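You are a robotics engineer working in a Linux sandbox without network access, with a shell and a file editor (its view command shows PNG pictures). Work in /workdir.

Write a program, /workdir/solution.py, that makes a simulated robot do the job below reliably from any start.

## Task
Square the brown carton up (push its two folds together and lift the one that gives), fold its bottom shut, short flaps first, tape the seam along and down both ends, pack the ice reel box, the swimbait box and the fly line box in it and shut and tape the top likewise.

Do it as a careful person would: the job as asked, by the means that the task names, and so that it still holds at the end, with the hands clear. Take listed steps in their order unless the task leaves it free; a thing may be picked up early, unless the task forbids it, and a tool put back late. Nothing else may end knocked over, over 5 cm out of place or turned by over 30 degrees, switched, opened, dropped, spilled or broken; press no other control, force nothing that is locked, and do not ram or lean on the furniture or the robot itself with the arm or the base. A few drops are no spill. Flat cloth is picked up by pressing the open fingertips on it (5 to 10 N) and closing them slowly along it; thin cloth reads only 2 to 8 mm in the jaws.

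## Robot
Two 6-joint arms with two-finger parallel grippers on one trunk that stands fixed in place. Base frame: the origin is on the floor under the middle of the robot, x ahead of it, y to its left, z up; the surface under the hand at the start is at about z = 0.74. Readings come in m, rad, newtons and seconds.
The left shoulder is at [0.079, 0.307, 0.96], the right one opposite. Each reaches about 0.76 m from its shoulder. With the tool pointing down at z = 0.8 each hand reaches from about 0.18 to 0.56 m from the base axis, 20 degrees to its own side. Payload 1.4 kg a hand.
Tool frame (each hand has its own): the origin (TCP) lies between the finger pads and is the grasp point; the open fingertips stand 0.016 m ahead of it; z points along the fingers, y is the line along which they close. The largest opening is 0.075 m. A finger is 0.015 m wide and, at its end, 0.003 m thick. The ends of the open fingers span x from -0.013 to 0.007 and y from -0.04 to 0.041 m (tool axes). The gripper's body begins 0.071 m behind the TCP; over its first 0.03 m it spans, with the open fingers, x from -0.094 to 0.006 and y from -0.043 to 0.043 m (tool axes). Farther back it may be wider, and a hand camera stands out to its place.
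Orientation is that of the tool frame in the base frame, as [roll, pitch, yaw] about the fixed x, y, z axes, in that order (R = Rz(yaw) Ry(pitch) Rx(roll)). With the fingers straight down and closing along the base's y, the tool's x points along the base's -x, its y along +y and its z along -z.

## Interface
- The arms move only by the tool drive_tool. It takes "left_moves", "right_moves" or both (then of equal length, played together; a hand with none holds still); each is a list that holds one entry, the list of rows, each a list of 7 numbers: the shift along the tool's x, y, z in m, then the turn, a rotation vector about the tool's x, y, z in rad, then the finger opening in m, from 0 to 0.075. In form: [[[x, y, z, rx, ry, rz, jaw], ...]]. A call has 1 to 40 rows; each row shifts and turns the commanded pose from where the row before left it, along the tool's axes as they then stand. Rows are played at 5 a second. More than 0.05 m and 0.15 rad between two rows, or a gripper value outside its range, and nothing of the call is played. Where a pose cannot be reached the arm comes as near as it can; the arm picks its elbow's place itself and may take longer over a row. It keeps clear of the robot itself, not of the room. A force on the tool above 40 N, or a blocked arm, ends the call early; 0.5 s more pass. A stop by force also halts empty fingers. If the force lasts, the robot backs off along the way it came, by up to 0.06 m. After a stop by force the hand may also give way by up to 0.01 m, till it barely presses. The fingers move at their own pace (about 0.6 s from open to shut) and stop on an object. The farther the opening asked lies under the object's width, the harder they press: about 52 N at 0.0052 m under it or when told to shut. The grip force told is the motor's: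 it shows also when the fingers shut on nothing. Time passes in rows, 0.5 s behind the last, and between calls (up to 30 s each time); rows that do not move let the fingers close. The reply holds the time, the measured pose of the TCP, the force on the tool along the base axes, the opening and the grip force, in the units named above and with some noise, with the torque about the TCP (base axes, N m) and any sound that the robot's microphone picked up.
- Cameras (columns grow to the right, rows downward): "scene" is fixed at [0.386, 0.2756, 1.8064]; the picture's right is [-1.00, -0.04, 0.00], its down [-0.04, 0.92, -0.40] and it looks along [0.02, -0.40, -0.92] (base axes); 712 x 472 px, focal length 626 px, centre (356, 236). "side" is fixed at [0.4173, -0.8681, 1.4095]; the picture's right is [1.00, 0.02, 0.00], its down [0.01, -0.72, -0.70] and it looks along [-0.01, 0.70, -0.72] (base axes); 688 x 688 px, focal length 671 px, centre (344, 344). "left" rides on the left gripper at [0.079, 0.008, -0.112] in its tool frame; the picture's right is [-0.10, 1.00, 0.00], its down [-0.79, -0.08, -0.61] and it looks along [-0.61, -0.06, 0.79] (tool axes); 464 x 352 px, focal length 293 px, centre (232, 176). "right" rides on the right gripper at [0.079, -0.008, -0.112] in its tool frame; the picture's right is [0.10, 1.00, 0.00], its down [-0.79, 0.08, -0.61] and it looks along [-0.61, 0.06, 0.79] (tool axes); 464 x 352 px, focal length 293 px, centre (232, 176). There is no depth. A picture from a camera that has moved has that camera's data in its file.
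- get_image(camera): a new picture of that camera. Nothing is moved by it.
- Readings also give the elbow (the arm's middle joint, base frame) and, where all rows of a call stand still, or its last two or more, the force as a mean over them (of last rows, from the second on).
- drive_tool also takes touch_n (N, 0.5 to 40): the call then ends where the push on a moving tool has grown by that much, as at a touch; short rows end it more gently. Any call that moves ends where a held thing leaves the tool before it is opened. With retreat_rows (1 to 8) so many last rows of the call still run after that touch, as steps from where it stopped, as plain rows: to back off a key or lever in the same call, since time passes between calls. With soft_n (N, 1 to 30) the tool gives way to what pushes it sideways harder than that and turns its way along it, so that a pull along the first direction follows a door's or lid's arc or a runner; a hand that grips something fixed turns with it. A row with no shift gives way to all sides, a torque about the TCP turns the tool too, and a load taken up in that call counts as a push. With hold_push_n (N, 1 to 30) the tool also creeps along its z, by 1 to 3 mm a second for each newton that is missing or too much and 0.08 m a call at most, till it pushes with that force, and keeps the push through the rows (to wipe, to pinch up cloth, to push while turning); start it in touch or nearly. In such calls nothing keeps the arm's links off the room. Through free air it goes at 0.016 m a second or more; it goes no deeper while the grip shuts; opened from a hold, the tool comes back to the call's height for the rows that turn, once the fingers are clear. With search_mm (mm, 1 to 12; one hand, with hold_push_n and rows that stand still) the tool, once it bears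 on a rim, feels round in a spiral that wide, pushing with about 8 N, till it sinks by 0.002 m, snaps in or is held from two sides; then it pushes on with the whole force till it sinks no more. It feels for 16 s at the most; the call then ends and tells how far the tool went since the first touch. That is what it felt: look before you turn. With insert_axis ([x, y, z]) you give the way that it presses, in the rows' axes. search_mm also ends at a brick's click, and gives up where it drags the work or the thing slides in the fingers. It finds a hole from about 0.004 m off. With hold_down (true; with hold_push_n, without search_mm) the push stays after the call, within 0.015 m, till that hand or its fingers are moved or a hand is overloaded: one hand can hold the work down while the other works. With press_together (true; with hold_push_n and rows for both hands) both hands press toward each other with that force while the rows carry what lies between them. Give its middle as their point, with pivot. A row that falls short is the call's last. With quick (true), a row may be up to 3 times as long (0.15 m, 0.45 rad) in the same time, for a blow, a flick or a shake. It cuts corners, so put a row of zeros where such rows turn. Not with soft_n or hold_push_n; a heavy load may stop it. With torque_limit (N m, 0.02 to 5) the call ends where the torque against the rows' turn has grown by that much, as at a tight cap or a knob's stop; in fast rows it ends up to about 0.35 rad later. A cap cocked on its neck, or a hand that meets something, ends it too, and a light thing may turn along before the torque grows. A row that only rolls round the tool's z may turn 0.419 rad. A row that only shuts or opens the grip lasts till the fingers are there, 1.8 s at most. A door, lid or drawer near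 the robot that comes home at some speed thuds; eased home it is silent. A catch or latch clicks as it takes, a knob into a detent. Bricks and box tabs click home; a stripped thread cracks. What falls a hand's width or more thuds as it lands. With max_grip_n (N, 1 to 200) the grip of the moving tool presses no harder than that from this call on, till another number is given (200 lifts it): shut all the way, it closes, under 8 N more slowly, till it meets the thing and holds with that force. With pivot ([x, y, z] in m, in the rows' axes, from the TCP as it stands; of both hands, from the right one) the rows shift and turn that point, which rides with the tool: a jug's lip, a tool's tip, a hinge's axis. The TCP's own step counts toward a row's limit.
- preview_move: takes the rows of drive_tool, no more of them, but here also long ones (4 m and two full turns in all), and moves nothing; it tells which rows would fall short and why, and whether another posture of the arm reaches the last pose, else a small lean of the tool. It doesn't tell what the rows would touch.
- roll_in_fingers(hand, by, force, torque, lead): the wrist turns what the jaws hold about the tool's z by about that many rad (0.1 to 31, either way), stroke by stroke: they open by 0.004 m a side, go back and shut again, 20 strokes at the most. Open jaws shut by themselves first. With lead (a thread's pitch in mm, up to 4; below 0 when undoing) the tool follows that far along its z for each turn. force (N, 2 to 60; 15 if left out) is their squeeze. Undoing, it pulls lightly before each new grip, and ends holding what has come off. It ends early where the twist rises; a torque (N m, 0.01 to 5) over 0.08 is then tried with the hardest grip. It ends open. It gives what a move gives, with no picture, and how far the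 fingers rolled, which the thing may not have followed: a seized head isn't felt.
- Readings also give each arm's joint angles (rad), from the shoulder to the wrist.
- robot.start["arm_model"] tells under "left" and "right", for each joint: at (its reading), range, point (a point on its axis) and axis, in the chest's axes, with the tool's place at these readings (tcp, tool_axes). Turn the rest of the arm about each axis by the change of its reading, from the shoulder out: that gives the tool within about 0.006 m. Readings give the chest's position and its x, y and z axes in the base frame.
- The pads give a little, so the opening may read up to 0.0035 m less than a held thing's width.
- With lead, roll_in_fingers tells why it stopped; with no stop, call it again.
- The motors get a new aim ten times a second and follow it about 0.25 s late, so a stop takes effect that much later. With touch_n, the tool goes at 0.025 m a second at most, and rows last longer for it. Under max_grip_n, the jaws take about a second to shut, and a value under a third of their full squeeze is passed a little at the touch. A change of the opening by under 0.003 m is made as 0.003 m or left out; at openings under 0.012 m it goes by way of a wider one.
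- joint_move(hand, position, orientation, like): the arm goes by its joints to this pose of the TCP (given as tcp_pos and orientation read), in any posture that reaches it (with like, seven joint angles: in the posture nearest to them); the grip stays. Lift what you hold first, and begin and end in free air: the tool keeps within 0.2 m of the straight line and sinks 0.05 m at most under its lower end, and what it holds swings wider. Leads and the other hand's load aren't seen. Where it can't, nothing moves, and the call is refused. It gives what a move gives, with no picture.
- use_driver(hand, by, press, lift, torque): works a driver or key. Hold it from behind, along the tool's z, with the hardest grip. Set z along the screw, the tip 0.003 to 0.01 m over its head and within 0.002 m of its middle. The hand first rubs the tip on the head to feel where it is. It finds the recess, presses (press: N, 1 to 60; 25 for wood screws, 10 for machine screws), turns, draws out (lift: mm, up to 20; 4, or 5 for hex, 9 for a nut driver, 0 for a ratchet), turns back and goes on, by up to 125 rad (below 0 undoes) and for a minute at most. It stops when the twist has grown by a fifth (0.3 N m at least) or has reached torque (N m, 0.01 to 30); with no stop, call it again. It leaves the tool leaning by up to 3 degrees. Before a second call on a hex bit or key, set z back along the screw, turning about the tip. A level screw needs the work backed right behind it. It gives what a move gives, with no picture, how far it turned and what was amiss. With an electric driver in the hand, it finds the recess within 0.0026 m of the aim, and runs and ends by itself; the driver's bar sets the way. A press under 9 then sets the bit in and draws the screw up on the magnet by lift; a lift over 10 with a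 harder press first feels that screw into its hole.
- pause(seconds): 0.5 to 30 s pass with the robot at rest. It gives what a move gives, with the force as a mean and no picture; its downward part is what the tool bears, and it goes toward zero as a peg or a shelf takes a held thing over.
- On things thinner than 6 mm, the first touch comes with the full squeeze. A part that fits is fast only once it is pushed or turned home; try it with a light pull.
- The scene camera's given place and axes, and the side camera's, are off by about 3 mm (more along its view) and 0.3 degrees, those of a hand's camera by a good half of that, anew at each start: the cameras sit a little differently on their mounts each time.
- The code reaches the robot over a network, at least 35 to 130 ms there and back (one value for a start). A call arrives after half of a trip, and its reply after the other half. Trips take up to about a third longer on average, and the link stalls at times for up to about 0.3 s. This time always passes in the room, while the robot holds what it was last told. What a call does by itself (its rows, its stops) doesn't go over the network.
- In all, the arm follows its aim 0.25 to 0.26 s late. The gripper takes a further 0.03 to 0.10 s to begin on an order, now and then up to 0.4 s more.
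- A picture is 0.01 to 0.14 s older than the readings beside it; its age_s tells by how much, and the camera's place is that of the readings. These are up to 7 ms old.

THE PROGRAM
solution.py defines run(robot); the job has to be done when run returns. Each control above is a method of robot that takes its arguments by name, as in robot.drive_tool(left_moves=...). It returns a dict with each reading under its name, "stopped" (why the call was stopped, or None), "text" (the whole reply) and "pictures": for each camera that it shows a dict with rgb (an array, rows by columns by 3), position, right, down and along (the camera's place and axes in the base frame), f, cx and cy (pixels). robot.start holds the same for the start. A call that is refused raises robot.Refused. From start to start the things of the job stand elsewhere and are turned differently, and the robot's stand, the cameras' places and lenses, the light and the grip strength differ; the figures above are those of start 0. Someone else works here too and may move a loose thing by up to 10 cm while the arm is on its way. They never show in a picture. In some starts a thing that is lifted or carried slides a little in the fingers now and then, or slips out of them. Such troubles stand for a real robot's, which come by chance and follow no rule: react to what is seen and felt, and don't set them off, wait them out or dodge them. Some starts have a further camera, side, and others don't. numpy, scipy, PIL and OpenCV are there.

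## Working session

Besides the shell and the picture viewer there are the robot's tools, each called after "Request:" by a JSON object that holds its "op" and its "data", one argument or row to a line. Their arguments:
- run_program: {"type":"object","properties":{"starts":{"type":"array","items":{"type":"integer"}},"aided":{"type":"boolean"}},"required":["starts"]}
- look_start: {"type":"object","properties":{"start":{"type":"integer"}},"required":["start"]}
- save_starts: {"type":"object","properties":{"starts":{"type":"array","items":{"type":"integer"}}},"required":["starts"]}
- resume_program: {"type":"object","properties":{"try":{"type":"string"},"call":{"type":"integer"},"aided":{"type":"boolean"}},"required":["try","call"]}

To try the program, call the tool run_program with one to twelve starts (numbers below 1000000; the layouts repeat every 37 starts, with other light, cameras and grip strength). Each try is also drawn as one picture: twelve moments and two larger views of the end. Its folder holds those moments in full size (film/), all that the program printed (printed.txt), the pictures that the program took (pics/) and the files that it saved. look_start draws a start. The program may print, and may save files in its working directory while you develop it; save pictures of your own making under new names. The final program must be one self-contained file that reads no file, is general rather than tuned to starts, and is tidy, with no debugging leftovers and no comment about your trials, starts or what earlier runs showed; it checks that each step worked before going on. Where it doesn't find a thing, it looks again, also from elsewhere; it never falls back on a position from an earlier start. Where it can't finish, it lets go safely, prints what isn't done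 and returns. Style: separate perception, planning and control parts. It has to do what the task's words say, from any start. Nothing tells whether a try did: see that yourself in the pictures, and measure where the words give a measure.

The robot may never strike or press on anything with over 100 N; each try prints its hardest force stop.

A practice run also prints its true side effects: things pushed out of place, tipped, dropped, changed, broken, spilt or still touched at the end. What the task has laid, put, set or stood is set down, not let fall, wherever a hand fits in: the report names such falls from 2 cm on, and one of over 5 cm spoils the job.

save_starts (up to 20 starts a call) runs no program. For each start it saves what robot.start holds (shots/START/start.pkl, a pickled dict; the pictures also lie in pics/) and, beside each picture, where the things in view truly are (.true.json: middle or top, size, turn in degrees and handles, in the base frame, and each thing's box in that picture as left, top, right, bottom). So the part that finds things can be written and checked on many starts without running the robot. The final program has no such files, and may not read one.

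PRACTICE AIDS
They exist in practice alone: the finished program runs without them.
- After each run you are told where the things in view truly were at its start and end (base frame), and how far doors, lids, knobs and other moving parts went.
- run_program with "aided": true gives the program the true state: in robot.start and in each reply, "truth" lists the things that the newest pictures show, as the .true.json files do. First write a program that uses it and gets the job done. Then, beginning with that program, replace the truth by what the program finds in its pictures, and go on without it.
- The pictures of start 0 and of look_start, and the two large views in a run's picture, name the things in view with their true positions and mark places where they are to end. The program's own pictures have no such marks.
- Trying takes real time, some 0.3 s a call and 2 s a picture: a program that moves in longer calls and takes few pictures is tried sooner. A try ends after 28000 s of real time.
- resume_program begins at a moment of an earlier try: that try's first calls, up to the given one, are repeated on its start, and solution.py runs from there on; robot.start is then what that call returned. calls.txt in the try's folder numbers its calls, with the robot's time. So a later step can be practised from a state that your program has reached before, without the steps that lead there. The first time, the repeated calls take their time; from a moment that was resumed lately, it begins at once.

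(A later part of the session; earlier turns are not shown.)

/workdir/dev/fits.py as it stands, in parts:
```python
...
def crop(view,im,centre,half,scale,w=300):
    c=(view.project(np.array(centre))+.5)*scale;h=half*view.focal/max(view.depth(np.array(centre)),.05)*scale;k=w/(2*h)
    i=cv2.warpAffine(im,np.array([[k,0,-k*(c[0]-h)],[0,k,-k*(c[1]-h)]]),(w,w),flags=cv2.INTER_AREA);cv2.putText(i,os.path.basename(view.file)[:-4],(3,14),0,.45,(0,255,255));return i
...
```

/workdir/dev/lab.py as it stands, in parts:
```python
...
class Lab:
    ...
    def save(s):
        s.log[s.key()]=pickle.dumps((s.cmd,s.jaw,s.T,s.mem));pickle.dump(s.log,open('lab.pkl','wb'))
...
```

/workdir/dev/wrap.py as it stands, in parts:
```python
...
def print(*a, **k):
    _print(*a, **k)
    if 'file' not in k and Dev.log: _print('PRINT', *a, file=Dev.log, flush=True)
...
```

Request:
{"op": "run_program", "data": {
  "starts": [1,2,3,4,13,19],
  "aided": true
}}

```text
start 1: the program ran to its end; ended at 1578 s after 926 calls; force stops 0; side effects: none; picture: runs/080_start1/film.png
truly, at the start (base frame, m): brown carton middle [0.393, -0.163, 0.742], turned -74.0 degrees; ice reel box middle [0.383, 0.038, 0.76], turned 133.0 degrees; brown carton inside top [0.35, -0.175, 0.818], turned -74.0 degrees; swimbait box middle [0.361, 0.17, 0.755], turned 70.0 degrees; fly line box middle [0.556, 0.131, 0.757], turned 63.0 degrees; brown carton back bottom flap middle [0.349, -0.331, 0.751], turned to 0.0 degrees (shut 90.0, open 0.0); brown carton back wall middle [0.434, -0.307, 0.751], turned to 178.0 degrees (shut 90.0, open 0.0); brown carton front bottom flap middle [0.308, -0.187, 0.742], turned to 0.0 degrees (shut 90.0, open 0.0); brown carton right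 bottom flap middle [0.362, -0.364, 0.744], turned to -0.0 degrees (shut 90.0, open 0.0); brown carton right wall middle [0.444, -0.341, 0.744], turned to 2.0 degrees (shut 90.0, open 0.0); brown carton left bottom flap middle [0.302, -0.152, 0.748], turned to 0.0 degrees (shut 90.0, open 0.0); brown carton left wall middle [0.383, -0.129, 0.748], turned to 2.0 degrees (shut 90.0, open 0.0); brown carton back top flap middle [0.52, -0.282, 0.751], turned to 0.0 degrees (shut 90.0, open 0.0); brown carton front top flap middle [0.479, -0.138, 0.742], turned to 0.0 degrees (shut 90.0, open 0.0); brown carton right top flap middle [0.525, -0.317, 0.744], turned to -0.0 degrees (shut 90.0, open 0.0); brown carton left top flap middle [0.465, -0.106, 0.748], turned to 0.0 degrees (shut 90.0, open 0.0)
truly, at the end (base frame, m): brown carton middle [0.328, -0.201, 0.792], turned 133.0 degrees; swimbait box middle [0.386, -0.146, 0.802], turned 42.0 degrees; fly line box middle [0.352, -0.181, 0.765], turned 132.0 degrees; brown carton left top flap middle [0.431, -0.202, 0.84], turned to 89.2 degrees (shut 90.0, open 0.0); brown carton back top flap middle [0.414, -0.113, 0.866], turned to 53.3 degrees (shut 90.0, open 0.0); brown carton right top flap middle [0.333, -0.092, 0.84], turned to 89.3 degrees (shut 90.0, open 0.0); brown carton front top flap middle [0.35, -0.18, 0.866], turned to 53.3 degrees (shut 90.0, open 0.0); brown carton left wall middle [0.458, -0.229, 0.792], turned to 87.4 degrees (shut 90.0, open 0.0); brown carton back wall middle [0.436, -0.092, 0.792], turned to 92.6 degrees (shut 90.0, open 0.0); brown carton right wall middle [0.306, -0.064, 0.792], turned to 87.4 degrees (shut 90.0, open 0.0); brown carton left bottom flap middle [0.431, -0.202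, 0.745], turned to 89.7 degrees (shut 90.0, open 0.0); brown carton front bottom flap middle [0.356, -0.175, 0.742], turned to 90.0 degrees (shut 90.0, open 0.0); red tape gun middle [0.462, -0.541, 0.769], turned 38.0 degrees; carton leaflet middle [0.804, -0.244, 0.873], turned -93.0 degrees
truly, parts that move: brown carton back bottom flap turns from 90 (shut) to 0 (open) degrees: 0 at the start, 0 to 90.3 on the way, 90 at the end; brown carton back wall turns from 90 (shut) to 0 (open) degrees: 178 at the start, 45 to 178 on the way, 92.6 at the end; brown carton front bottom flap turns from 90 (shut) to 0 (open) degrees: 0 at the start, -1.5 to 90.3 on the way, 90 at the end; brown carton right bottom flap turns from 90 (shut) to 0 (open) degrees: -0 at the start, -0 to 147.6 on the way, 89.7 at the end; brown carton right wall turns from 90 (shut) to 0 (open) degrees: 2 at the start, 2 to 135 on the way, 87.4 at the end; brown carton left bottom flap turns from 90 (shut) to 0 (open) degrees: 0 at the start, -5.2 to 147.9 on the way, 89.7 at the end; brown carton left wall turns from 90 (shut) to 0 (open) degrees: 2 at the start, 2 to 135 on the way, 87.4 at the end; brown carton back top flap turns from 90 (shut) to 0 (open) degrees: 0 at the start, -0.3 to 90.3 on the way, 53.3 at the end
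trying again: the tape has parted
trying again: the tape has parted
trying again: the tape has parted
trying again: the tape has parted
trying again: the tape has parted
FAILED 14 taping the top Stuck('too many attempts have failed') achieve:2517<seal:2837<do:2521<run:3097

start 2: the program ran to its end; ended at 127 s after 70 calls; force stops 0; side effects: order lure is still touched; picture: runs/080_start2/film.png
truly, at the start (base frame, m): brown carton middle [0.327, -0.194, 0.742], turned -59.0 degrees; ice reel box middle [0.359, 0.145, 0.76], turned -146.0 degrees; brown carton inside top [0.289, -0.216, 0.818], turned -59.0 degrees; swimbait box middle [0.218, 0.112, 0.755], turned -65.0 degrees; fly line box middle [0.562, 0.115, 0.757], turned -133.0 degrees; brown carton left wall middle [0.309, -0.163, 0.748], turned to 2.0 degrees (shut 90.0, open 0.0); brown carton left bottom flap middle [0.237, -0.207, 0.748], turned to 0.0 degrees (shut 90.0, open 0.0); brown carton left top flap middle [0.382, -0.12, 0.748], turned to 0.0 degrees (shut 90.0, open 0.0); brown carton front bottom flap middle [0.251, -0.239, 0.742], turned to 0.0 degrees (shut 90.0, open 0.0); brown carton front top flap middle [0.404, -0.148, 0.742], turned to 0.0 degrees (shut 90.0, open 0.0); brown carton back wall middle [0.404, -0.322, 0.751], turned to 178.0 degrees (shut 90.0, open 0.0); brown carton back bottom flap middle [0.328, -0.368, 0.751], turned to 0.0 degrees (shut 90.0, open 0.0); brown carton back top flap middle [0.481, -0.277, 0.751], turned to 0.0 degrees (shut 90.0, open 0.0); brown carton right wall middle [0.423, -0.352, 0.744], turned to 2.0 degrees (shut 90.0, open 0.0); brown carton right bottom flap middle [0.35, -0.396, 0.744], turned to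 -0.0 degrees (shut 90.0, open 0.0); brown carton right top flap middle [0.495, -0.309, 0.744], turned to -0.0 degrees (shut 90.0, open 0.0)
truly, at the end (base frame, m): ice reel box middle [0.418, 0.227, 0.76], turned 154.0 degrees; brown carton inside top [0.289, -0.216, 0.818], turned -59.0 degrees; swimbait box middle [0.222, 0.113, 0.755], turned -66.0 degrees; fly line box middle [0.562, 0.115, 0.757], turned -133.0 degrees; brown carton left top flap middle [0.382, -0.12, 0.748], turned to 0.0 degrees (shut 90.0, open 0.0); brown carton left wall middle [0.309, -0.163, 0.748], turned to 2.0 degrees (shut 90.0, open 0.0); brown carton left bottom flap middle [0.237, -0.207, 0.748], turned to 0.0 degrees (shut 90.0, open 0.0); brown carton front top flap middle [0.404, -0.148, 0.742], turned to 0.0 degrees (shut 90.0, open 0.0); brown carton front bottom flap middle [0.251, -0.239, 0.742], turned to 0.0 degrees (shut 90.0, open 0.0); brown carton back bottom flap middle [0.328, -0.368, 0.751], turned to 0.0 degrees (shut 90.0, open 0.0); red tape gun middle [0.364, -0.546, 0.769], turned 10.0 degrees; brown carton right bottom flap middle [0.35, -0.396, 0.744], turned to -0.0 degrees (shut 90.0, open 0.0); brown carton back wall middle [0.404, -0.322, 0.751], turned to 178.0 degrees (shut 90.0, open 0.0); brown carton right wall middle [0.423, -0.352, 0.744], turned to 2.0 degrees (shut 90.0, open 0.0)
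truly, parts that move: brown carton left wall turns from 90 (shut) to 0 (open) degrees: 2 at the start, 2 to 2 on the way, 2 at the end; brown carton left bottom flap turns from 90 (shut) to 0 (open) degrees: 0 at the start, 0 to 0 on the way, 0 at the end; brown carton left top flap turns from 90 (shut) to 0 (open) degrees: 0 at the start, 0 to 0 on the way, 0 at the end; brown carton front bottom flap turns from 90 (shut) to 0 (open) degrees: 0 at the start, 0 to 0 on the way, 0 at the end; brown carton front top flap turns from 90 (shut) to 0 (open) degrees: 0 at the start, 0 to 0 on the way, 0 at the end; brown carton back wall turns from 90 (shut) to 0 (open) degrees: 178 at the start, 178 to 178 on the way, 178 at the end; brown carton back bottom flap turns from 90 (shut) to 0 (open) degrees: 0 at the start, 0 to 0 on the way, 0 at the end; brown carton back top flap turns from 90 (shut) to 0 (open) degrees: 0 at the start, 0 to 0 on the way, 0 at the end
trying again: the ice reel box is not where it was
trying again: stopped in row 6 (left hand): the held thing left the tool; the commanded pose is now the measured one
FAILED 1 making room KeyError('left') release:2226<set_down:2591<clear_hands:2534<recover:2538<achieve:2515<make_room:2617

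start 3: the program ran to its end; ended at 1069 s after 672 calls; force stops 0; side effects: none; picture: runs/080_start3/film.png
truly, at the start (base frame, m): brown carton middle [0.522, -0.019, 0.742], turned -105.0 degrees; ice reel box middle [0.389, 0.238, 0.76], turned 14.0 degrees; brown carton inside top [0.479, -0.007, 0.818], turned -105.0 degrees; swimbait box middle [0.551, 0.292, 0.755], turned -155.0 degrees; fly line box middle [0.743, 0.189, 0.757], turned 152.0 degrees; brown carton back bottom flap middle [0.396, -0.14, 0.751], turned to 0.0 degrees (shut 90.0, open 0.0); brown carton right bottom flap middle [0.391, -0.175, 0.744], turned to -0.0 degrees (shut 90.0, open 0.0); brown carton front bottom flap middle [0.436, 0.005, 0.742], turned to 0.0 degrees (shut 90.0, open 0.0); brown carton left bottom flap middle [0.449, 0.038, 0.748], turned to 0.0 degrees (shut 90.0, open 0.0); brown carton back wall middle [0.482, -0.163, 0.751], turned to 178.0 degrees (shut 90.0, open 0.0); brown carton right wall middle [0.472, -0.197, 0.744], turned to 2.0 degrees (shut 90.0, open 0.0); brown carton left wall middle [0.531, 0.015, 0.748], turned to 2.0 degrees (shut 90.0, open 0.0); brown carton back top flap middle [0.567, -0.187, 0.751], turned to 0.0 degrees (shut 90.0, open 0.0); brown carton right top flap middle [0.554, -0.22, 0.744], turned to -0.0 degrees (shut 90.0, open 0.0); brown carton front top flap middle [0.607, -0.043, 0.742], turned to 0.0 degrees (shut 90.0, open 0.0); brown carton left top flap middle [0.613, -0.008, 0.748], turned to 0.0 degrees (shut 90.0, open 0.0)
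truly, at the end (base frame, m): brown carton middle [0.342, -0.015, 0.792], turned 128.0 degrees; ice reel box middle [0.438, 0.044, 0.766], turned -53.0 degrees; brown carton inside top [0.403, 0.032, 0.748], turned 128.0 degrees; swimbait box middle [0.551, 0.292, 0.755], turned -155.0 degrees; fly line box middle [0.452, 0.349, 0.757], turned 152.0 degrees; brown carton right top flap middle [0.333, 0.122, 0.877], turned to 1.4 degrees (shut 90.0, open 0.0); brown carton right wall middle [0.332, 0.123, 0.792], turned to 87.4 degrees (shut 90.0, open 0.0); brown carton front top flap middle [0.342, -0.015, 0.881], turned to 1.1 degrees (shut 90.0, open 0.0); brown carton left top flap middle [0.468, -0.054, 0.877], turned to 1.3 degrees (shut 90.0, open 0.0); brown carton back top flap middle [0.459, 0.083, 0.881], turned to 1.3 degrees (shut 90.0, open 0.0); brown carton right bottom flap middle [0.357, 0.094, 0.746], turned to 89.9 degrees (shut 90.0, open 0.0); brown carton left wall middle [0.469, -0.054, 0.792], turned to 87.4 degrees (shut 90.0, open 0.0); brown carton back wall middle [0.459, 0.084, 0.792], turned to 92.6 degrees (shut 90.0, open 0.0); brown carton left bottom flap middle [0.444, -0.025, 0.746], turned to 89.9 degrees (shut 90.0, open 0.0); brown carton back bottom flap middle [0.429, 0.06, 0.742], turned to 90.2 degrees (shut 90.0, open 0.0); brown carton front bottom flap middle [0.372, 0.008, 0.742], turned to 90.2 degrees (shut 90.0, open 0.0)
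truly, parts that move: brown carton back bottom flap turns from 90 (shut) to 0 (open) degrees: 0 at the start, 0 to 90.3 on the way, 90.2 at the end; brown carton right bottom flap turns from 90 (shut) to 0 (open) degrees: -0 at the start, -0 to 146.5 on the way, 89.9 at the end; brown carton front bottom flap turns from 90 (shut) to 0 (open) degrees: 0 at the start, 0 to 90.3 on the way, 90.2 at the end; brown carton left bottom flap turns from 90 (shut) to 0 (open) degrees: 0 at the start, -5.3 to 150.4 on the way, 89.9 at the end; brown carton back wall turns from 90 (shut) to 0 (open) degrees: 178 at the start, 45 to 178 on the way, 92.6 at the end; brown carton right wall turns from 90 (shut) to 0 (open) degrees: 2 at the start, 2 to 135 on the way, 87.4 at the end; brown carton left wall turns from 90 (shut) to 0 (open) degrees: 2 at the start, 2 to 135 on the way, 87.4 at the end; brown carton back top flap turns from 90 (shut) to 0 (open) degrees: 0 at the start, -0.2 to 3.2 on the way, 1.3 at the end
trying again: the arms find no way to pack the ice reel box
trying again: there is no place from which to pack the ice reel box
trying again: stopped in row 2 (left hand): the held thing left the tool; the commanded pose is now the measured one
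trying again: stopped in row 5 (left hand): the force on the tool changed by as much as was asked; the commanded pose now lies on the row's line, as far along as the tool got
trying again: stopped in row 8 (left hand): the force on the tool changed by as much as was asked; the commanded pose now lies on the row's line, as far along as the tool got
trying again: stopped in row 9 (left hand): the force on the tool changed by as much as was asked; the commanded pose now lies on the row's line, as far along as the tool got
trying again: stopped in row 8 (left hand): the force on the tool changed by as much as was asked; the commanded pose now lies on the row's line, as far along as the tool got
FAILED 10 packing the fly line box Stuck('too many attempts have failed') achieve:2517<pack:2895<do:2521<run:3097

start 4: the program ran to its end; ended at 1386 s after 776 calls; force stops 0; side effects: none; picture: runs/080_start4/film.png
truly, at the start (base frame, m): brown carton middle [0.342, -0.228, 0.742], turned -72.0 degrees; ice reel box middle [0.275, -0.032, 0.76], turned 180.0 degrees; brown carton inside top [0.299, -0.242, 0.818], turned -72.0 degrees; swimbait box middle [0.41, 0.169, 0.755], turned -56.0 degrees; fly line box middle [0.445, 0.015, 0.757], turned 175.0 degrees; brown carton back bottom flap middle [0.303, -0.398, 0.751], turned to 0.0 degrees (shut 90.0, open 0.0); brown carton back wall middle [0.388, -0.371, 0.751], turned to 178.0 degrees (shut 90.0, open 0.0); brown carton front bottom flap middle [0.257, -0.255, 0.742], turned to 0.0 degrees (shut 90.0, open 0.0); brown carton right bottom flap middle [0.318, -0.43, 0.744], turned to -0.0 degrees (shut 90.0, open 0.0); brown carton right wall middle [0.399, -0.404, 0.744], turned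 to 2.0 degrees (shut 90.0, open 0.0); brown carton left bottom flap middle [0.25, -0.221, 0.748], turned to 0.0 degrees (shut 90.0, open 0.0); brown carton left wall middle [0.331, -0.195, 0.748], turned to 2.0 degrees (shut 90.0, open 0.0); brown carton back top flap middle [0.472, -0.343, 0.751], turned to 0.0 degrees (shut 90.0, open 0.0); brown carton front top flap middle [0.426, -0.201, 0.742], turned to 0.0 degrees (shut 90.0, open 0.0); brown carton right top flap middle [0.479, -0.378, 0.744], turned to -0.0 degrees (shut 90.0, open 0.0); brown carton left top flap middle [0.412, -0.169, 0.748], turned to 0.0 degrees (shut 90.0, open 0.0)
truly, at the end (base frame, m): brown carton middle [0.38, -0.259, 0.792], turned 145.0 degrees; ice reel box middle [0.445, -0.171, 0.767], turned 148.0 degrees; swimbait box middle [0.417, -0.205, 0.801], turned -126.0 degrees; fly line box middle [0.41, -0.232, 0.763], turned 145.0 degrees; brown carton front top flap middle [0.395, -0.238, 0.871], turned to 43.9 degrees (shut 90.0, open 0.0); brown carton right top flap middle [0.363, -0.153, 0.841], turned to 87.4 degrees (shut 90.0, open 0.0); brown carton back top flap middle [0.451, -0.154, 0.871], turned to 43.7 degrees (shut 90.0, open 0.0); brown carton right wall middle [0.331, -0.131, 0.792], turned to 88.9 degrees (shut 90.0, open 0.0); brown carton back wall middle [0.466, -0.132, 0.792], turned to 91.1 degrees (shut 90.0, open 0.0); brown carton left top flap middle [0.483, -0.238, 0.841], turned to 87.4 degrees (shut 90.0, open 0.0); brown carton left wall middle [0.515, -0.26, 0.792], turned to 88.9 degrees (shut 90.0, open 0.0); brown carton left bottom flap middle [0.483, -0.238, 0.745], turned to 89.7 degrees (shut 90.0, open 0.0); carton leaflet middle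 [0.703, -0.217, 0.873], turned -72.0 degrees
truly, parts that move: brown carton back bottom flap turns from 90 (shut) to 0 (open) degrees: 0 at the start, 0 to 90.3 on the way, 90 at the end; brown carton back wall turns from 90 (shut) to 0 (open) degrees: 178 at the start, 45 to 178 on the way, 91.1 at the end; brown carton front bottom flap turns from 90 (shut) to 0 (open) degrees: 0 at the start, 0 to 90.3 on the way, 90 at the end; brown carton right bottom flap turns from 90 (shut) to 0 (open) degrees: -0 at the start, -1.4 to 146.7 on the way, 89.7 at the end; brown carton right wall turns from 90 (shut) to 0 (open) degrees: 2 at the start, 2 to 135 on the way, 88.9 at the end; brown carton left bottom flap turns from 90 (shut) to 0 (open) degrees: 0 at the start, -5.4 to 148 on the way, 89.7 at the end; brown carton left wall turns from 90 (shut) to 0 (open) degrees: 2 at the start, 2 to 135 on the way, 88.9 at the end; brown carton back top flap turns from 90 (shut) to 0 (open) degrees: 0 at the start, 0 to 78.7 on the way, 43.7 at the end
trying again: stopped in row 5 (right hand): the held thing left the tool; the commanded pose is now the measured one
trying again: the right arm finds no free way
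trying again: the right arm finds no free way
trying again: the right arm finds no free way
trying again: the right arm finds no free way
trying again: the right arm finds no free way
trying again: the right arm finds no free way
trying again: the right arm finds no free way
FAILED 14 taping the top Stuck('too many attempts have failed') achieve:2517<fetch_gun:2821<tape:2843<achieve:2511<seal:2837<do:2521

start 13: the program ran to its end; ended at 987 s after 558 calls; force stops 0; side effects: order line was dropped, not set down; fly line box was let fall 7 cm into its place; picture: runs/080_start13/film.png
truly, at the start (base frame, m): brown carton middle [0.276, -0.104, 0.742], turned -73.0 degrees; ice reel box middle [0.213, 0.13, 0.76], turned -167.0 degrees; brown carton inside top [0.233, -0.117, 0.818], turned -73.0 degrees; swimbait box middle [0.317, 0.164, 0.755], turned 105.0 degrees; fly line box middle [0.433, 0.229, 0.757], turned -36.0 degrees; brown carton back top flap middle [0.405, -0.22, 0.751], turned to 0.0 degrees (shut 90.0, open 0.0); brown carton back wall middle [0.32, -0.247, 0.751], turned to 178.0 degrees (shut 90.0, open 0.0); brown carton front top flap middle [0.36, -0.077, 0.742], turned to 0.0 degrees (shut 90.0, open 0.0); brown carton right top flap middle [0.412, -0.255, 0.744], turned to -0.0 degrees (shut 90.0, open 0.0); brown carton left top flap middle [0.346, -0.045, 0.748], turned to 0.0 degrees (shut 90.0, open 0.0); brown carton right wall middle [0.331, -0.28, 0.744], turned to 2.0 degrees (shut 90.0, open 0.0); brown carton left wall middle [0.265, -0.07, 0.748], turned to 2.0 degrees (shut 90.0, open 0.0); brown carton back bottom flap middle [0.236, -0.273, 0.751], turned to 0.0 degrees (shut 90.0,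 open 0.0); brown carton front bottom flap middle [0.191, -0.13, 0.742], turned to 0.0 degrees (shut 90.0, open 0.0); brown carton right bottom flap middle [0.25, -0.306, 0.744], turned to -0.0 degrees (shut 90.0, open 0.0); brown carton left bottom flap middle [0.184, -0.095, 0.748], turned to 0.0 degrees (shut 90.0, open 0.0)
truly, at the end (base frame, m): brown carton middle [0.283, 0.015, 0.792], turned 135.0 degrees; ice reel box middle [0.358, 0.092, 0.767], turned 136.0 degrees; swimbait box middle [0.341, 0.326, 0.755], turned -135.0 degrees; fly line box middle [0.478, 0.171, 0.757], turned -39.0 degrees; brown carton back wall middle [0.386, 0.129, 0.792], turned to 92.6 degrees (shut 90.0, open 0.0); brown carton front top flap middle [0.283, 0.016, 0.881], turned to 1.3 degrees (shut 90.0, open 0.0); brown carton back top flap middle [0.386, 0.129, 0.881], turned to 0.4 degrees (shut 90.0, open 0.0); brown carton left top flap middle [0.413, -0.005, 0.877], turned to 1.4 degrees (shut 90.0, open 0.0); brown carton right bottom flap middle [0.283, 0.125, 0.746], turned to 89.9 degrees (shut 90.0, open 0.0); brown carton right wall middle [0.255, 0.151, 0.792], turned to 87.4 degrees (shut 90.0, open 0.0); brown carton left wall middle [0.414, -0.006, 0.792], turned to 87.4 degrees (shut 90.0, open 0.0); brown carton right top flap middle [0.255, 0.15, 0.877], turned to 1.5 degrees (shut 90.0, open 0.0); brown carton front bottom flap middle [0.31, 0.043, 0.742], turned to 90.2 degrees (shut 90.0, open 0.0); carton leaflet middle [0.639, -0.218, 0.873], turned -91.0 degrees
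truly, parts that move: brown carton back top flap turns from 90 (shut) to 0 (open) degrees: 0 at the start, -1.2 to 3.2 on the way, 0.4 at the end; brown carton back wall turns from 90 (shut) to 0 (open) degrees: 178 at the start, 45 to 178 on the way, 92.6 at the end; brown carton front top flap turns from 90 (shut) to 0 (open) degrees: 0 at the start, 0 to 3.3 on the way, 1.3 at the end; brown carton right top flap turns from 90 (shut) to 0 (open) degrees: -0 at the start, -0 to 1.5 on the way, 1.5 at the end; brown carton left top flap turns from 90 (shut) to 0 (open) degrees: 0 at the start, 0 to 2.9 on the way, 1.4 at the end; brown carton right wall turns from 90 (shut) to 0 (open) degrees: 2 at the start, 2 to 135 on the way, 87.4 at the end; brown carton left wall turns from 90 (shut) to 0 (open) degrees: 2 at the start, 2 to 135 on the way, 87.4 at the end; brown carton back bottom flap turns from 90 (shut) to 0 (open) degrees: 0 at the start, -0.5 to 90.4 on the way, 90.2 at the end
trying again: the ice reel box is not where it was
trying again: the arms find no way to tape the seam
trying again: stopped in row 7 (left hand): the held thing left the tool; the commanded pose is now the measured one
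FAILED 10 packing the fly line box KeyError('left') release:2226<set_down:2591<clear_hands:2534<recover:2538<achieve:2515<pack:2895

start 19: the program ran to its end; ended at 1590 s after 935 calls; force stops 1, the hardest at 40 N; side effects: none; picture: runs/080_start19/film.png
truly, at the start (base frame, m): ice reel box middle [0.385, 0.248, 0.76], turned -47.0 degrees; brown carton inside top [0.528, 0.031, 0.818], turned 175.0 degrees; swimbait box middle [0.501, 0.204, 0.755], turned -113.0 degrees; fly line box middle [0.616, 0.187, 0.757], turned 130.0 degrees; brown carton right top flap middle [0.333, -0.083, 0.744], turned to -0.0 degrees (shut 90.0, open 0.0); brown carton back top flap middle [0.368, -0.09, 0.751], turned to 0.0 degrees (shut 90.0, open 0.0); brown carton back bottom flap middle [0.382, 0.087, 0.751], turned to 0.0 degrees (shut 90.0, open 0.0); brown carton right bottom flap middle [0.347, 0.086, 0.744], turned to -0.0 degrees (shut 90.0, open 0.0); brown carton right wall middle [0.34, 0.002, 0.744], turned to 2.0 degrees (shut 90.0, open 0.0); brown carton back wall middle [0.375, -0.001, 0.751], turned to 178.0 degrees (shut 90.0, open 0.0); brown carton front bottom flap middle [0.532, 0.075, 0.742], turned to 0.0 degrees (shut 90.0, open 0.0); brown carton front top flap middle [0.517, -0.102, 0.742], turned to 0.0 degrees (shut 90.0, open 0.0); brown carton left bottom flap middle [0.566, 0.068, 0.748], turned to 0.0 degrees (shut 90.0, open 0.0); brown carton left top flap middle [0.552, -0.101, 0.748], turned to 0.0 degrees (shut 90.0, open 0.0); brown carton left wall middle [0.559, -0.017, 0.748], turned to 2.0 degrees (shut 90.0, open 0.0)
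truly, at the end (base frame, m): brown carton middle [0.327, -0.204, 0.792], turned 133.0 degrees; ice reel box middle [0.408, -0.132, 0.766], turned -45.0 degrees; swimbait box middle [0.383, -0.149, 0.8], turned -137.0 degrees; brown carton front top flap middle [0.349, -0.184, 0.866], turned to 53.3 degrees (shut 90.0, open 0.0); brown carton right wall middle [0.305, -0.068, 0.792], turned to 87.4 degrees (shut 90.0, open 0.0); brown carton left top flap middle [0.43, -0.205, 0.84], turned to 88.8 degrees (shut 90.0, open 0.0); brown carton right top flap middle [0.332, -0.095, 0.84], turned to 89.0 degrees (shut 90.0, open 0.0); brown carton back top flap middle [0.412, -0.116, 0.866], turned to 53.3 degrees (shut 90.0, open 0.0); brown carton left wall middle [0.457, -0.231, 0.792], turned to 87.4 degrees (shut 90.0, open 0.0); brown carton right bottom flap middle [0.332, -0.095, 0.745], turned to 89.7 degrees (shut 90.0, open 0.0); brown carton back wall middle [0.435, -0.095, 0.792], turned to 92.6 degrees (shut 90.0, open 0.0); brown carton front bottom flap middle [0.355, -0.178, 0.742], turned to 90.0 degrees (shut 90.0, open 0.0); red tape gun middle [0.492, -0.471, 0.769], turned 41.0 degrees
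truly, parts that move: brown carton right top flap turns from 90 (shut) to 0 (open) degrees: -0 at the start, -0 to 147.2 on the way, 89 at the end; brown carton back top flap turns from 90 (shut) to 0 (open) degrees: 0 at the start, -1 to 90.3 on the way, 53.3 at the end; brown carton back bottom flap turns from 90 (shut) to 0 (open) degrees: 0 at the start, 0 to 90.3 on the way, 90 at the end; brown carton right bottom flap turns from 90 (shut) to 0 (open) degrees: -0 at the start, -0 to 146.9 on the way, 89.7 at the end; brown carton right wall turns from 90 (shut) to 0 (open) degrees: 2 at the start, 2 to 135 on the way, 87.4 at the end; brown carton back wall turns from 90 (shut) to 0 (open) degrees: 178 at the start, 45 to 178 on the way, 92.6 at the end; brown carton front bottom flap turns from 90 (shut) to 0 (open) degrees: 0 at the start, -1.5 to 90.3 on the way, 90 at the end; brown carton front top flap turns from 90 (shut) to 0 (open) degrees: 0 at the start, -0.3 to 90.3 on the way, 53.3 at the end
trying again: stopped in row 24 (right hand): the force on the tool passed its limit at 40 N (the readings are from after the stop); the commanded pose is now the measured one
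trying again: there is no place from which to pack the ice reel box
trying again: the tape has parted
trying again: the tape has parted
trying again: the tape has parted
trying again: the tape has parted
trying again: the tape has parted
FAILED 14 taping the top Stuck('too many attempts have failed') achieve:2517<seal:2837<do:2521<run:3097
```

```bash
cd /workdir; for s in 1 19; do echo == $s; awk '/===== 14/,0' runs/080_start$s/log.txt | grep -E "begin_strip|end_strip|roll_on|heard|LOAD|PRINT" | grep -v "travel" | cut -c1-260 | sed 's/ w[0-9?]* b .* t / t /' | head -13; done; echo; awk '/===== 7/,/===== 8/' runs/080_start1/log.txt | grep -E "roll_on|end_strip|heard|LOAD|PRINT|TAPE" | grep -v "travel" | cut -c1-240 | sed 's/ w[0-9?]* b .*//'
```

```text
== 1
[615 1064s] LOAD tape gun [-0.048 -0.017 -0.008] [ 0.344 -0.001 -0.939] err[ 4.3 -1.9  2.7] handle[ 6.6 -2.1  1.8] 
[621 1071s] begin_strip:2867 | l[ 0.353 -0.131  0.9  ] e[ 3. -1.  2.] 0.9d F[1. 0. 0.] g75 t 89 89 47 46 @0.372,-0.246,0.792 y140 t90
[622 1073s] begin_strip:2867 | l[ 0.353 -0.128  0.883] e[11. -9. 20.] 5.0d F[ 0. -0.  4.] g60 f1:btf-2 f1:ftf-1 t 89 89 59 55 @0.372,-0.246,0.792 y140 t90
[623 1075s] begin_strip:2867 | l[ 0.351 -0.124  0.859] e[ 18. -18.  32.] 8.5d F[0. 0. 9.] g40 f1:btf-3 f1:ftf-3 t 90 90 84 81 @0.372,-0.246,0.792 y140 t90
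[624 1077s] begin_strip:2867 | l[ 0.349 -0.125  0.844] e[ 37. -50.  66.] 19.7d F[ 0.  0. 19.] g30 f4:btf-6 f4:ftf-6 f1:rtf-4 t 90 90 90 90 @0.372,-0.246,0.792 y140 t90
[628 1083s]    ! ['heard: rip, snap, rip']
[628 1083s] roll_on:2856 | r[ 0.53  -0.269  1.02 ] e[ 27. -22.  -3.] 13.4d F[ 5. -4. -5.] g22 H19:lw-10 H14:btf+0 H15:ftf-5 H19:ltf-6 held[-6. -7. -0.] roller[118.  -2.  37.] true[127.   1.  42.] t 90 90 90 90 @0.372,-0.246,0.792 y140 t90
PRINT trying again: the tape has parted
[633 1098s]    ! ['heard: snap']
[684 1177s] LOAD tape gun [-0.047 -0.017 -0.008] [ 0.357 -0.    -0.934] err[ 3.5 -1.7  0.4] handle[ 5.6 -2.2  2.2] 
[690 1184s] begin_strip:2867 | l[ 0.373 -0.138  0.898] e[-1. -1.  1.] 0.8d F[-0.  0.  1.] g75 t 89 89 53 53 @0.375,-0.244,0.792 y135 t90
[691 1186s] begin_strip:2867 | l[ 0.37  -0.133  0.878] e[ 6. -8. 16.] 3.9d F[ 1. -1.  3.] g60 f1:btf-2 f1:ftf-1 t 89 89 62 62 @0.375,-0.244,0.792 y135 t90
[692 1188s] begin_strip:2867 | l[ 0.366 -0.129  0.854] e[ 12. -18.  29.] 7.5d F[0. 1. 7.] g40 f1:btf-4 f1:ftf-3 f1:rtf+3 t 90 90 88 88 @0.375,-0.244,0.792 y135 t90
== 19
[621 1088s] LOAD tape gun [-0.043 -0.017 -0.002] [ 0.311 -0.    -0.95 ] err[ 3.3 -0.7  0.1] handle[ 5.7 -1.2 -2.2] 
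[627 1094s] begin_strip:2867 | l[ 0.367 -0.143  0.899] e[-1. -1.  1.] 0.8d F[ 0. -0.  1.] g75 t 89 89 47 47 @0.379,-0.249,0.792 y142 t90
[628 1096s] begin_strip:2867 | l[ 0.367 -0.141  0.882] e[  6. -10.  20.] 4.8d F[ 0. -0.  4.] g60 f1:btf-0 f1:ftf-1 t 89 89 59 58 @0.379,-0.250,0.792 y142 t90
[629 1098s] begin_strip:2867 | l[ 0.363 -0.137  0.857] e[ 11. -19.  31.] 8.5d F[0. 1. 9.] g40 f1:btf-3 f1:ftf-3 t 90 90 86 84 @0.379,-0.250,0.792 y142 t90
[630 1100s] begin_strip:2867 | l[ 0.362 -0.139  0.843] e[ 31. -51.  69.] 19.7d F[-0.  0. 20.] g30 f1:rtf-4 f4:btf-6 f4:ftf-6 t 90 90 90 90 @0.379,-0.250,0.792 y142 t90
[634 1106s]    ! ['heard: rip, snap, rip']
[634 1106s] roll_on:2856 | r[ 0.536 -0.271  1.015] e[ 27. -21.   0.] 13.5d F[ 6. -4. -6.] g22 H14:btf+3 H15:ftf-3 H19:ltf-4 H19:lw-8 held[-3. -5. -1.] roller[119.  -0.  37.] true[126.   1.  41.] t 90 90 90 90 @0.379,-0.250,0.792 y142 t90
PRINT trying again: the tape has parted
[639 1122s]    ! ['heard: snap']
[689 1201s] LOAD tape gun [-0.044 -0.017 -0.005] [ 0.341 -0.    -0.94 ] err[1.7 0.5 2. ] handle[ 5.1 -0.7  3.3] 
[695 1208s] begin_strip:2867 | l[ 0.376 -0.137  0.899] e[-1. -0.  1.] 0.5d F[0. 0. 1.] g75 t 89 89 53 53 @0.374,-0.243,0.792 y135 t90
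[696 1210s] begin_strip:2867 | l[ 0.373 -0.134  0.878] e[ 5. -9. 17.] 4.0d F[1. 0. 3.] g60 f1:btf+0 f1:ftf-1 t 89 89 62 63 @0.374,-0.243,0.792 y135 t90
[697 1212s] begin_strip:2867 | l[ 0.369 -0.129  0.854] e[ 11. -17.  30.] 7.6d F[-1.  0.  8.] g40 f1:rtf+3 f1:btf-2 f1:ftf-2 t 90 90 89 88 @0.374,-0.244,0.792 y135 t90

[297 520s] LOAD tape gun [-0.047 -0.017 -0.01 ] [ 0.343  0.    -0.939] err[ 4.  -2.8  2.2] handle[ 6.5 -3.5  2.4] 
[310 539s]    ! ['heard: rip']
[310 539s] roll_on:2856 | r[ 0.524 -0.271  1.092] e[ 23. -22.  -5.] 11.7d F[ 3. -3. -5.] g22 H14:fbf-4 H14:lbf-7 H18:lw-10 held[-5. -7. -0.] roller[112.  -5.  36.] true[120.  -0.  40.]
[314 550s]    ! ['heard: rip, rip, rip, rip']
[314 550s] roll_on:2856 | r[ 0.439 -0.205  1.115] e[14. -2. 19.] 6.6d F[-0. -3.  7.] g22 H18:bbf-7 H18:fbf-7 H18:lbf-3 held[-7. -4.  1.] roller[36. -4. 57.] true[40.  2. 63.]
[320 566s]    ! ['heard: rip, rip, rip, rip']
[321 568s] roll_on:2856 | r[0.232 0.001 1.054] e[-3.  1. -9.] 2.5d F[ 0. -0. -5.] g22 held[-6.  0.  2.] roller[-142.    0.   38.] true[-144.    4.   41.]
[326 578s] end_strip:2886 | l[ 0.492 -0.173  0.915] e[ 18. -23.  51.] 14.0d F[ 1. -0. 14.] g30 f4:fbf-5 f4:lbf-5
[327 582s]    ! ['heard: rip, rip']
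[327 582s] roll_on:2856 | r[ 0.244 -0.019  0.998] e[-7. 16. -6.] 8.2d F[-4.  3. -3.] g22 H21:rw-10 held[-8.  1.  1.] | l[ 0.485 -0.174  0.914] e[ 23. -26.  55.] 16.3d F[-0. -0. 17.] g30 f0:fbf-6 f4:lbf-7 roller[-113.  -10.  -12.] true[-120.
[328 587s]    ! ['heard: snap']
[328 587s] end_strip:2888 | r[ 0.256 -0.025  1.047] e[ -4.  -2. -12.] 2.4d F[ 0. -2. -4.] g22 held[-6.  0.  2.] | l[ 0.489 -0.174  0.915] e[ 15. -24.  52.] 14.3d F[ 1. -1. 15.] g30 f4:fbf-5 f4:lbf-5 roller[-163.    2.   -1.] true[-164.    5
[329 589s] end_strip:2889 | l[ 0.493 -0.177  0.964] e[-0. -0. -2.] 0.3d F[-2. -0. -0.] g30
[344 617s] TAPE [0.35 0.25 0.31 0.38 0.45 0.43 0.41 0.44 0.51 0.57 0.49 0.19 0.13 0.84 0.82 0.82]
```

```bash
cd /workdir; for s in 1 19; do awk '/===== 14/,0' runs/080_start$s/log.txt | grep -E "roll_on|heard" | grep -v "travel" | sed 's/ w[0-9?]* b .*//; s/ | r.*F/ F/' | cut -c1-200 | grep -v "\['heard: snap'\]" | tail -8; done; ls runs/080_start1/pics | awk -F_ '$1>=628 && $1<=700' | grep png | tr '\n' ' '
```

```text
[697 1196s]    ! ['heard: rip, snap, rip']
[697 1196s] roll_on:2856 F[ 5. -4. -6.] g22 H19:lw-9 H14:btf+1 H15:ftf-4 H19:ltf-6 held[-4. -7. -2.] roller[119.  -2.  37.] true[128.  -0.  41.]
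[765 1311s]    ! ['heard: rip, snap, rip']
[765 1311s] roll_on:2856 F[ 5. -5. -6.] g22 H19:lw-9 H14:btf+2 H15:ftf-4 H19:ltf-6 held[-4. -7. -2.] roller[118.  -2.  37.] true[127.   0.  42.]
[833 1426s]    ! ['heard: rip, snap, rip, rip']
[833 1426s] roll_on:2856 F[ 4. -5. -6.] g22 H19:lw-9 H14:btf+2 H15:ftf-3 H19:ltf-6 held[-4. -7. -2.] roller[119.  -1.  39.] true[127.   1.  43.]
[901 1536s]    ! ['heard: rip, snap, rip']
[901 1536s] roll_on:2856 F[ 5. -5. -5.] g22 H19:lw-9 H14:btf+2 H15:ftf-3 H19:ltf-7 held[-5. -7. -1.] roller[118.  -1.  39.] true[128.   1.  44.]
[702 1220s]    ! ['heard: rip, snap, rip']
[702 1220s] roll_on:2856 F[ 5. -5. -5.] g22 H15:ftf-2 H19:ltf-4 H19:lw-7 held[-3. -5.  0.] roller[118.  -1.  38.] true[124.   1.  41.]
[772 1332s]    ! ['heard: rip, snap, rip']
[772 1332s] roll_on:2856 F[ 5. -4. -6.] g22 H15:ftf-2 H19:ltf-5 H19:lw-7 held[-4. -5.  1.] roller[117.  -2.  38.] true[123.   2.  41.]
[841 1442s]    ! ['heard: rip, snap, rip']
[841 1442s] roll_on:2856 F[ 5. -4. -5.] g22 H15:ftf-2 H19:ltf-4 H19:lw-7 held[-2. -4.  0.] roller[118.  -1.  37.] true[125.   1.  39.]
[910 1552s]    ! ['heard: rip, snap, rip, rip']
[910 1552s] roll_on:2856 F[ 5. -4. -6.] g22 H15:ftf-3 H19:ltf-5 H19:lw-7 held[-4. -5. -1.] roller[117.  -1.  37.] true[125.   1.  40.]
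628_scene.png 629_side.png 630_right.png 637_left.png 638_scene.png 639_side.png 640_right.png 643_scene.png 644_side.png 645_left.png 650_scene.png 651_side.png 652_left.png 663_scene.png 664_side.png 665_right.png 668_scene.png 669_side.png 670_scene.png 671_side.png 672_right.png 674_right.png 676_left.png 677_scene.png 678_side.png 681_scene.png 682_side.png 683_right.png 690_scene.png 691_side.png 693_right.png 694_scene.png 695_side.png 697_scene.png 698_side.png 699_right.png 
```

```bash
cd /workdir; python3 - <<'E'
from PIL import Image
p='/workdir/runs/080_start1/pics/'
a=Image.open(p+'629_side.png').convert('RGB');print(a.size)
b=Image.open(p+'644_side.png').convert('RGB');c=Image.open(p+'630_right.png').convert('RGB')
im=Image.new('RGB',(1500,500));im.paste(a.resize((500,500)),(0,0));im.paste(b.resize((500,500)),(500,0));im.paste(c.resize((500,380)),(1000,0));im.save('/workdir/v/a.jpg',quality=88)
E
```

```text
(688, 688)
```

View /workdir/v/a.jpg

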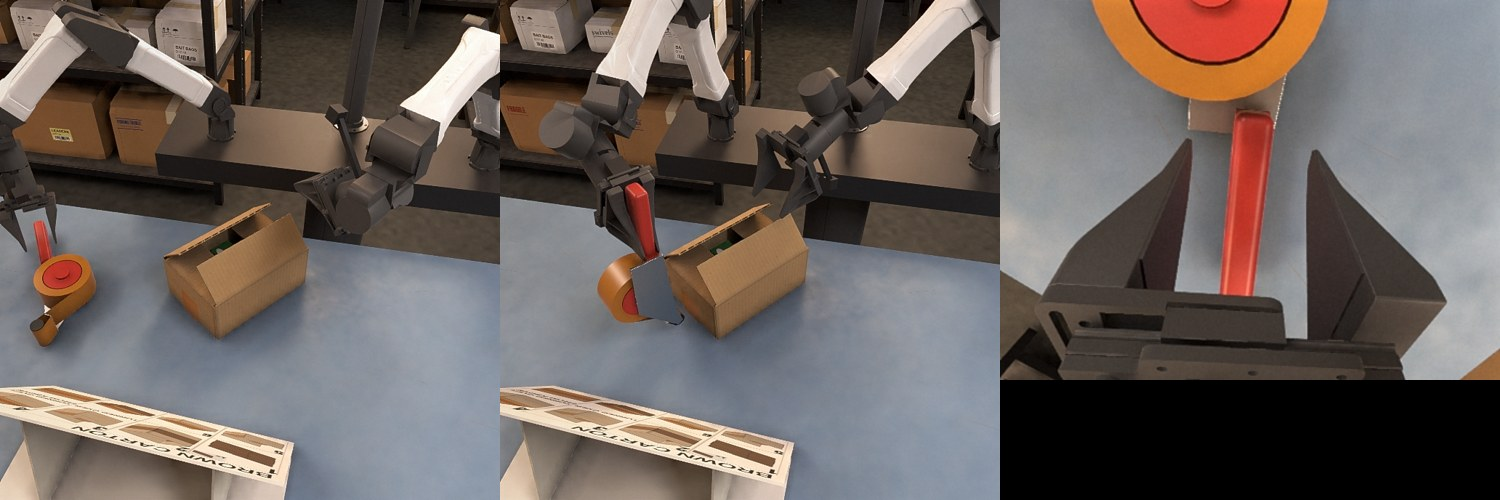

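```bash
cd /workdir; for r in 072 073; do awk '/===== 14/,0' runs/${r}_start7/log.txt | grep -E "heard" | cut -c1-80; echo; done; python3 - <<'E'
from PIL import Image
import glob,json,numpy as np
p='/workdir/runs/080_start1/pics/'
fs=sorted(glob.glob(p+'*_side.png'))
sel=[f for f in fs if 660<=int(f.split('/')[-1][:3])<=672][:1]+fs[-1:]
print(sel)
im=Image.new('RGB',(1400,600))
for k,f in enumerate(sel):
    im.paste(Image.open(f).convert('RGB').crop((190,290,400,470)).resize((700,600),Image.LANCZOS),(700*k,0))
im.save('/workdir/v/a.jpg',quality=88)
E
```

```text
[625 1107s]    ! ['heard: rip, snap, rip, rip']
[629 1117s]    ! ['heard: rip, rip']
[636 1134s]    ! ['heard: rip, rip, rip, rip']
[643 1148s]    ! ['heard: rip, rip, snap, rip']
[644 1153s]    ! ['heard: rip, snap']

[626 1114s]    ! ['heard: rip']
[637 1143s]    ! ['heard: snap']
[645 1160s]    ! ['heard: rip']
[646 1165s]    ! ['heard: snap']

['/workdir/runs/080_start1/pics/664_side.png', '/workdir/runs/080_start1/pics/951_side.png']
```

View /workdir/v/a.jpg

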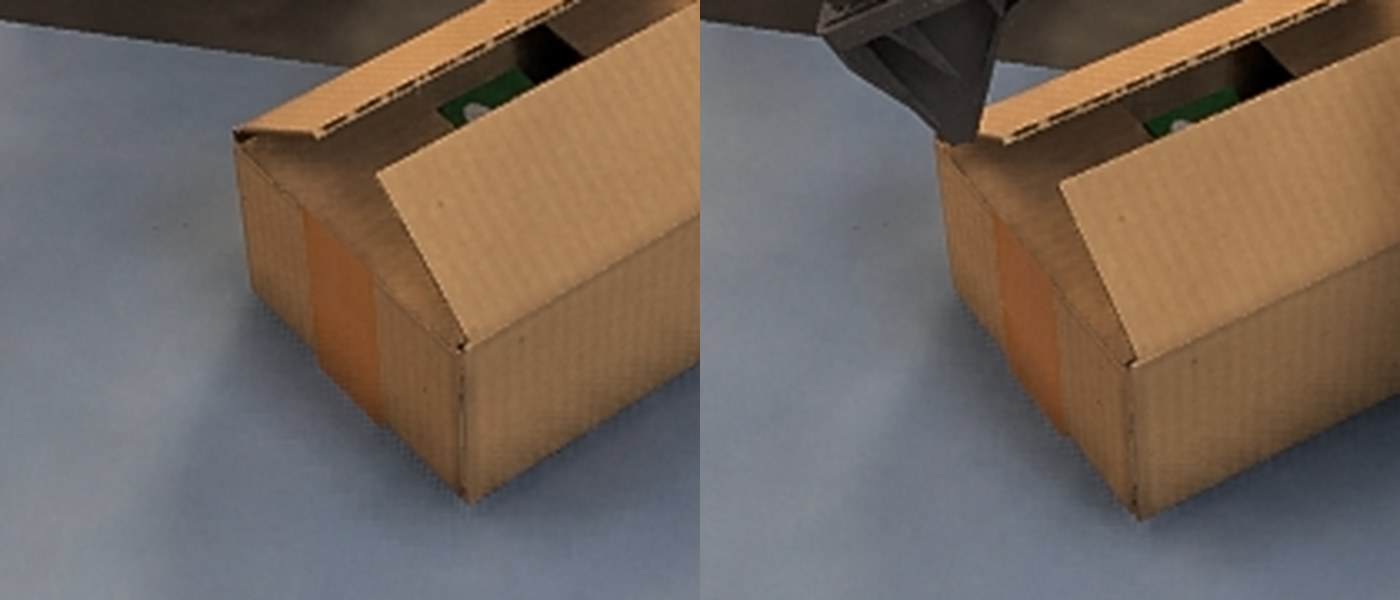

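```bash
cd /workdir; c() { cut -c1-230 | sed 's/ w[0-9?]* b .*//'; }; echo == 2; tail -22 runs/080_start2/log.txt | grep -v "   fit\|   find" | c; echo == 13; awk '/===== 10/,0' runs/080_start13/log.txt | grep -v "   fit\|   find" | c
```

```text
== 2
[50 98s] LOC ice reel box (0.331,0.091,0.760,-146) ['sc', 'si', 'le'] err[-1.9 -1.   0. ] -0.3d tilt0 
[51 100s] take:2571 | l[0.331 0.09  0.776] e[3. 1. 3.] 0.6d F[-0. -1.  0.] g75
[52 103s] fingers left 55.9mm 10.1N
[53 104s] take:2577 | l[0.331 0.09  0.798] e[ 2.  1. -0.] 0.7d F[ 1. -1. -2.] g56 held[-0.  0.  5.]
[54 107s] set_down:2589>travel | l[0.418 0.225 0.796] e[ 5. -1. -2.] 0.8d F[-1. -0. -2.] g56 held[0. 2. 2.] 
[55 108s] set_down:2590 | l[0.415 0.225 0.774] e[ 3. -1.  2.] 0.6d F[-0. -2.  5.] g56 H8:table+1 held[1. 3. 1.]
[56 110s] fingers left 74.9mm 0.1N
[57 111s] set_down:2594 | l[0.415 0.226 0.826] e[ 3. -0. -2.] 0.8d F[-1.  0. -0.] g75
[60 111s] LOC ice reel box (0.415,0.228,0.760,154) ['sc', 'si', 'le'] err[-2.6  0.5  0. ] -0.4d tilt0 
[61 114s] approach:2555>travel | l[0.227 0.091 0.819] e[ 2. -1.  2.] 1.0d F[-0. -0.  0.] g75 
[64 114s] LOC swimbait box (0.216,0.112,0.755,114) ['sc', 'si', 'le'] err[-1.7 -0.2  0. ] -1.0d tilt0 
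[65 116s] take:2571 | l[0.226 0.091 0.767] e[0. 0. 4.] 0.7d F[-2. -0.  0.] g75
[66 120s] fingers left 44.2mm 10.1N
[67 120s] take:2577 | l[0.228 0.089 0.787] e[ 2. -2. -1.] 0.9d F[ 0. -1. -1.] g44 held[1. 3. 2.]
[68 124s]    ! ['stopped in row 6 (left hand): the held thing left the tool; the commanded pose is now the measured one']
PRINT trying again: stopped in row 6 (left hand): the held thing left the tool; the commanded pose is now the measured one
[69 126s] set_down:2589>travel | l[0.226 0.088 0.789] e[ 0. -3.  1.] 0.8d F[-0.  0.  1.] g1 f0:swi+0 
[70 127s]    MOVED swimbait box [0.231, 0.095, 0.755] -65.0 -> [0.222, 0.113, 0.755] -66.0 0
[70 127s] set_down:2590 | l[0.217 0.105 0.782] e[-8. 14. 20.] 4.8d F[ 2. -5. 17.] g1 f0:swi-7
PRINT FAILED 1 making room KeyError('left') release:2226<set_down:2591<clear_hands:2534<recover:2538<achieve:2515<make_room:2617
== 13
[548 971s] ===== 10 packing the fly line box real=1359
[549 974s] approach:2555>travel | l[0.425 0.231 0.823] e[-4. -1. -0.] 0.5d F[1. 0. 0.] g75 
[552 974s] LOC fly line box (0.432,0.232,0.757,144) ['sc', 'si', 'le'] err[-0.8  2.6  0.5] -0.1d tilt0 
[553 976s] take:2571 | l[0.429 0.23  0.767] e[-1. -3. -1.] 0.3d F[-1.  0.  1.] g75
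[554 979s] fingers left 50.9mm 12.7N
[555 980s] take:2577 | l[0.428 0.231 0.788] e[-2. -2. -5.] 0.5d F[ 0.  0. -2.] g51 held[-2. -0. -1.]
[556 984s]    ! ['stopped in row 7 (left hand): the held thing left the tool; the commanded pose is now the measured one']
PRINT trying again: stopped in row 7 (left hand): the held thing left the tool; the commanded pose is now the measured one
[557 986s] set_down:2589>travel | l[0.429 0.235 0.794] e[-1.  1.  1.] 0.6d F[-2.  0. -0.] g0 
[558 987s] set_down:2590 | l[0.431 0.234 0.768] e[1. 0. 1.] 0.6d F[0. 1. 1.] g0
PRINT FAILED 10 packing the fly line box KeyError('left') release:2226<set_down:2591<clear_hands:2534<recover:2538<achieve:2515<pack:2895
```

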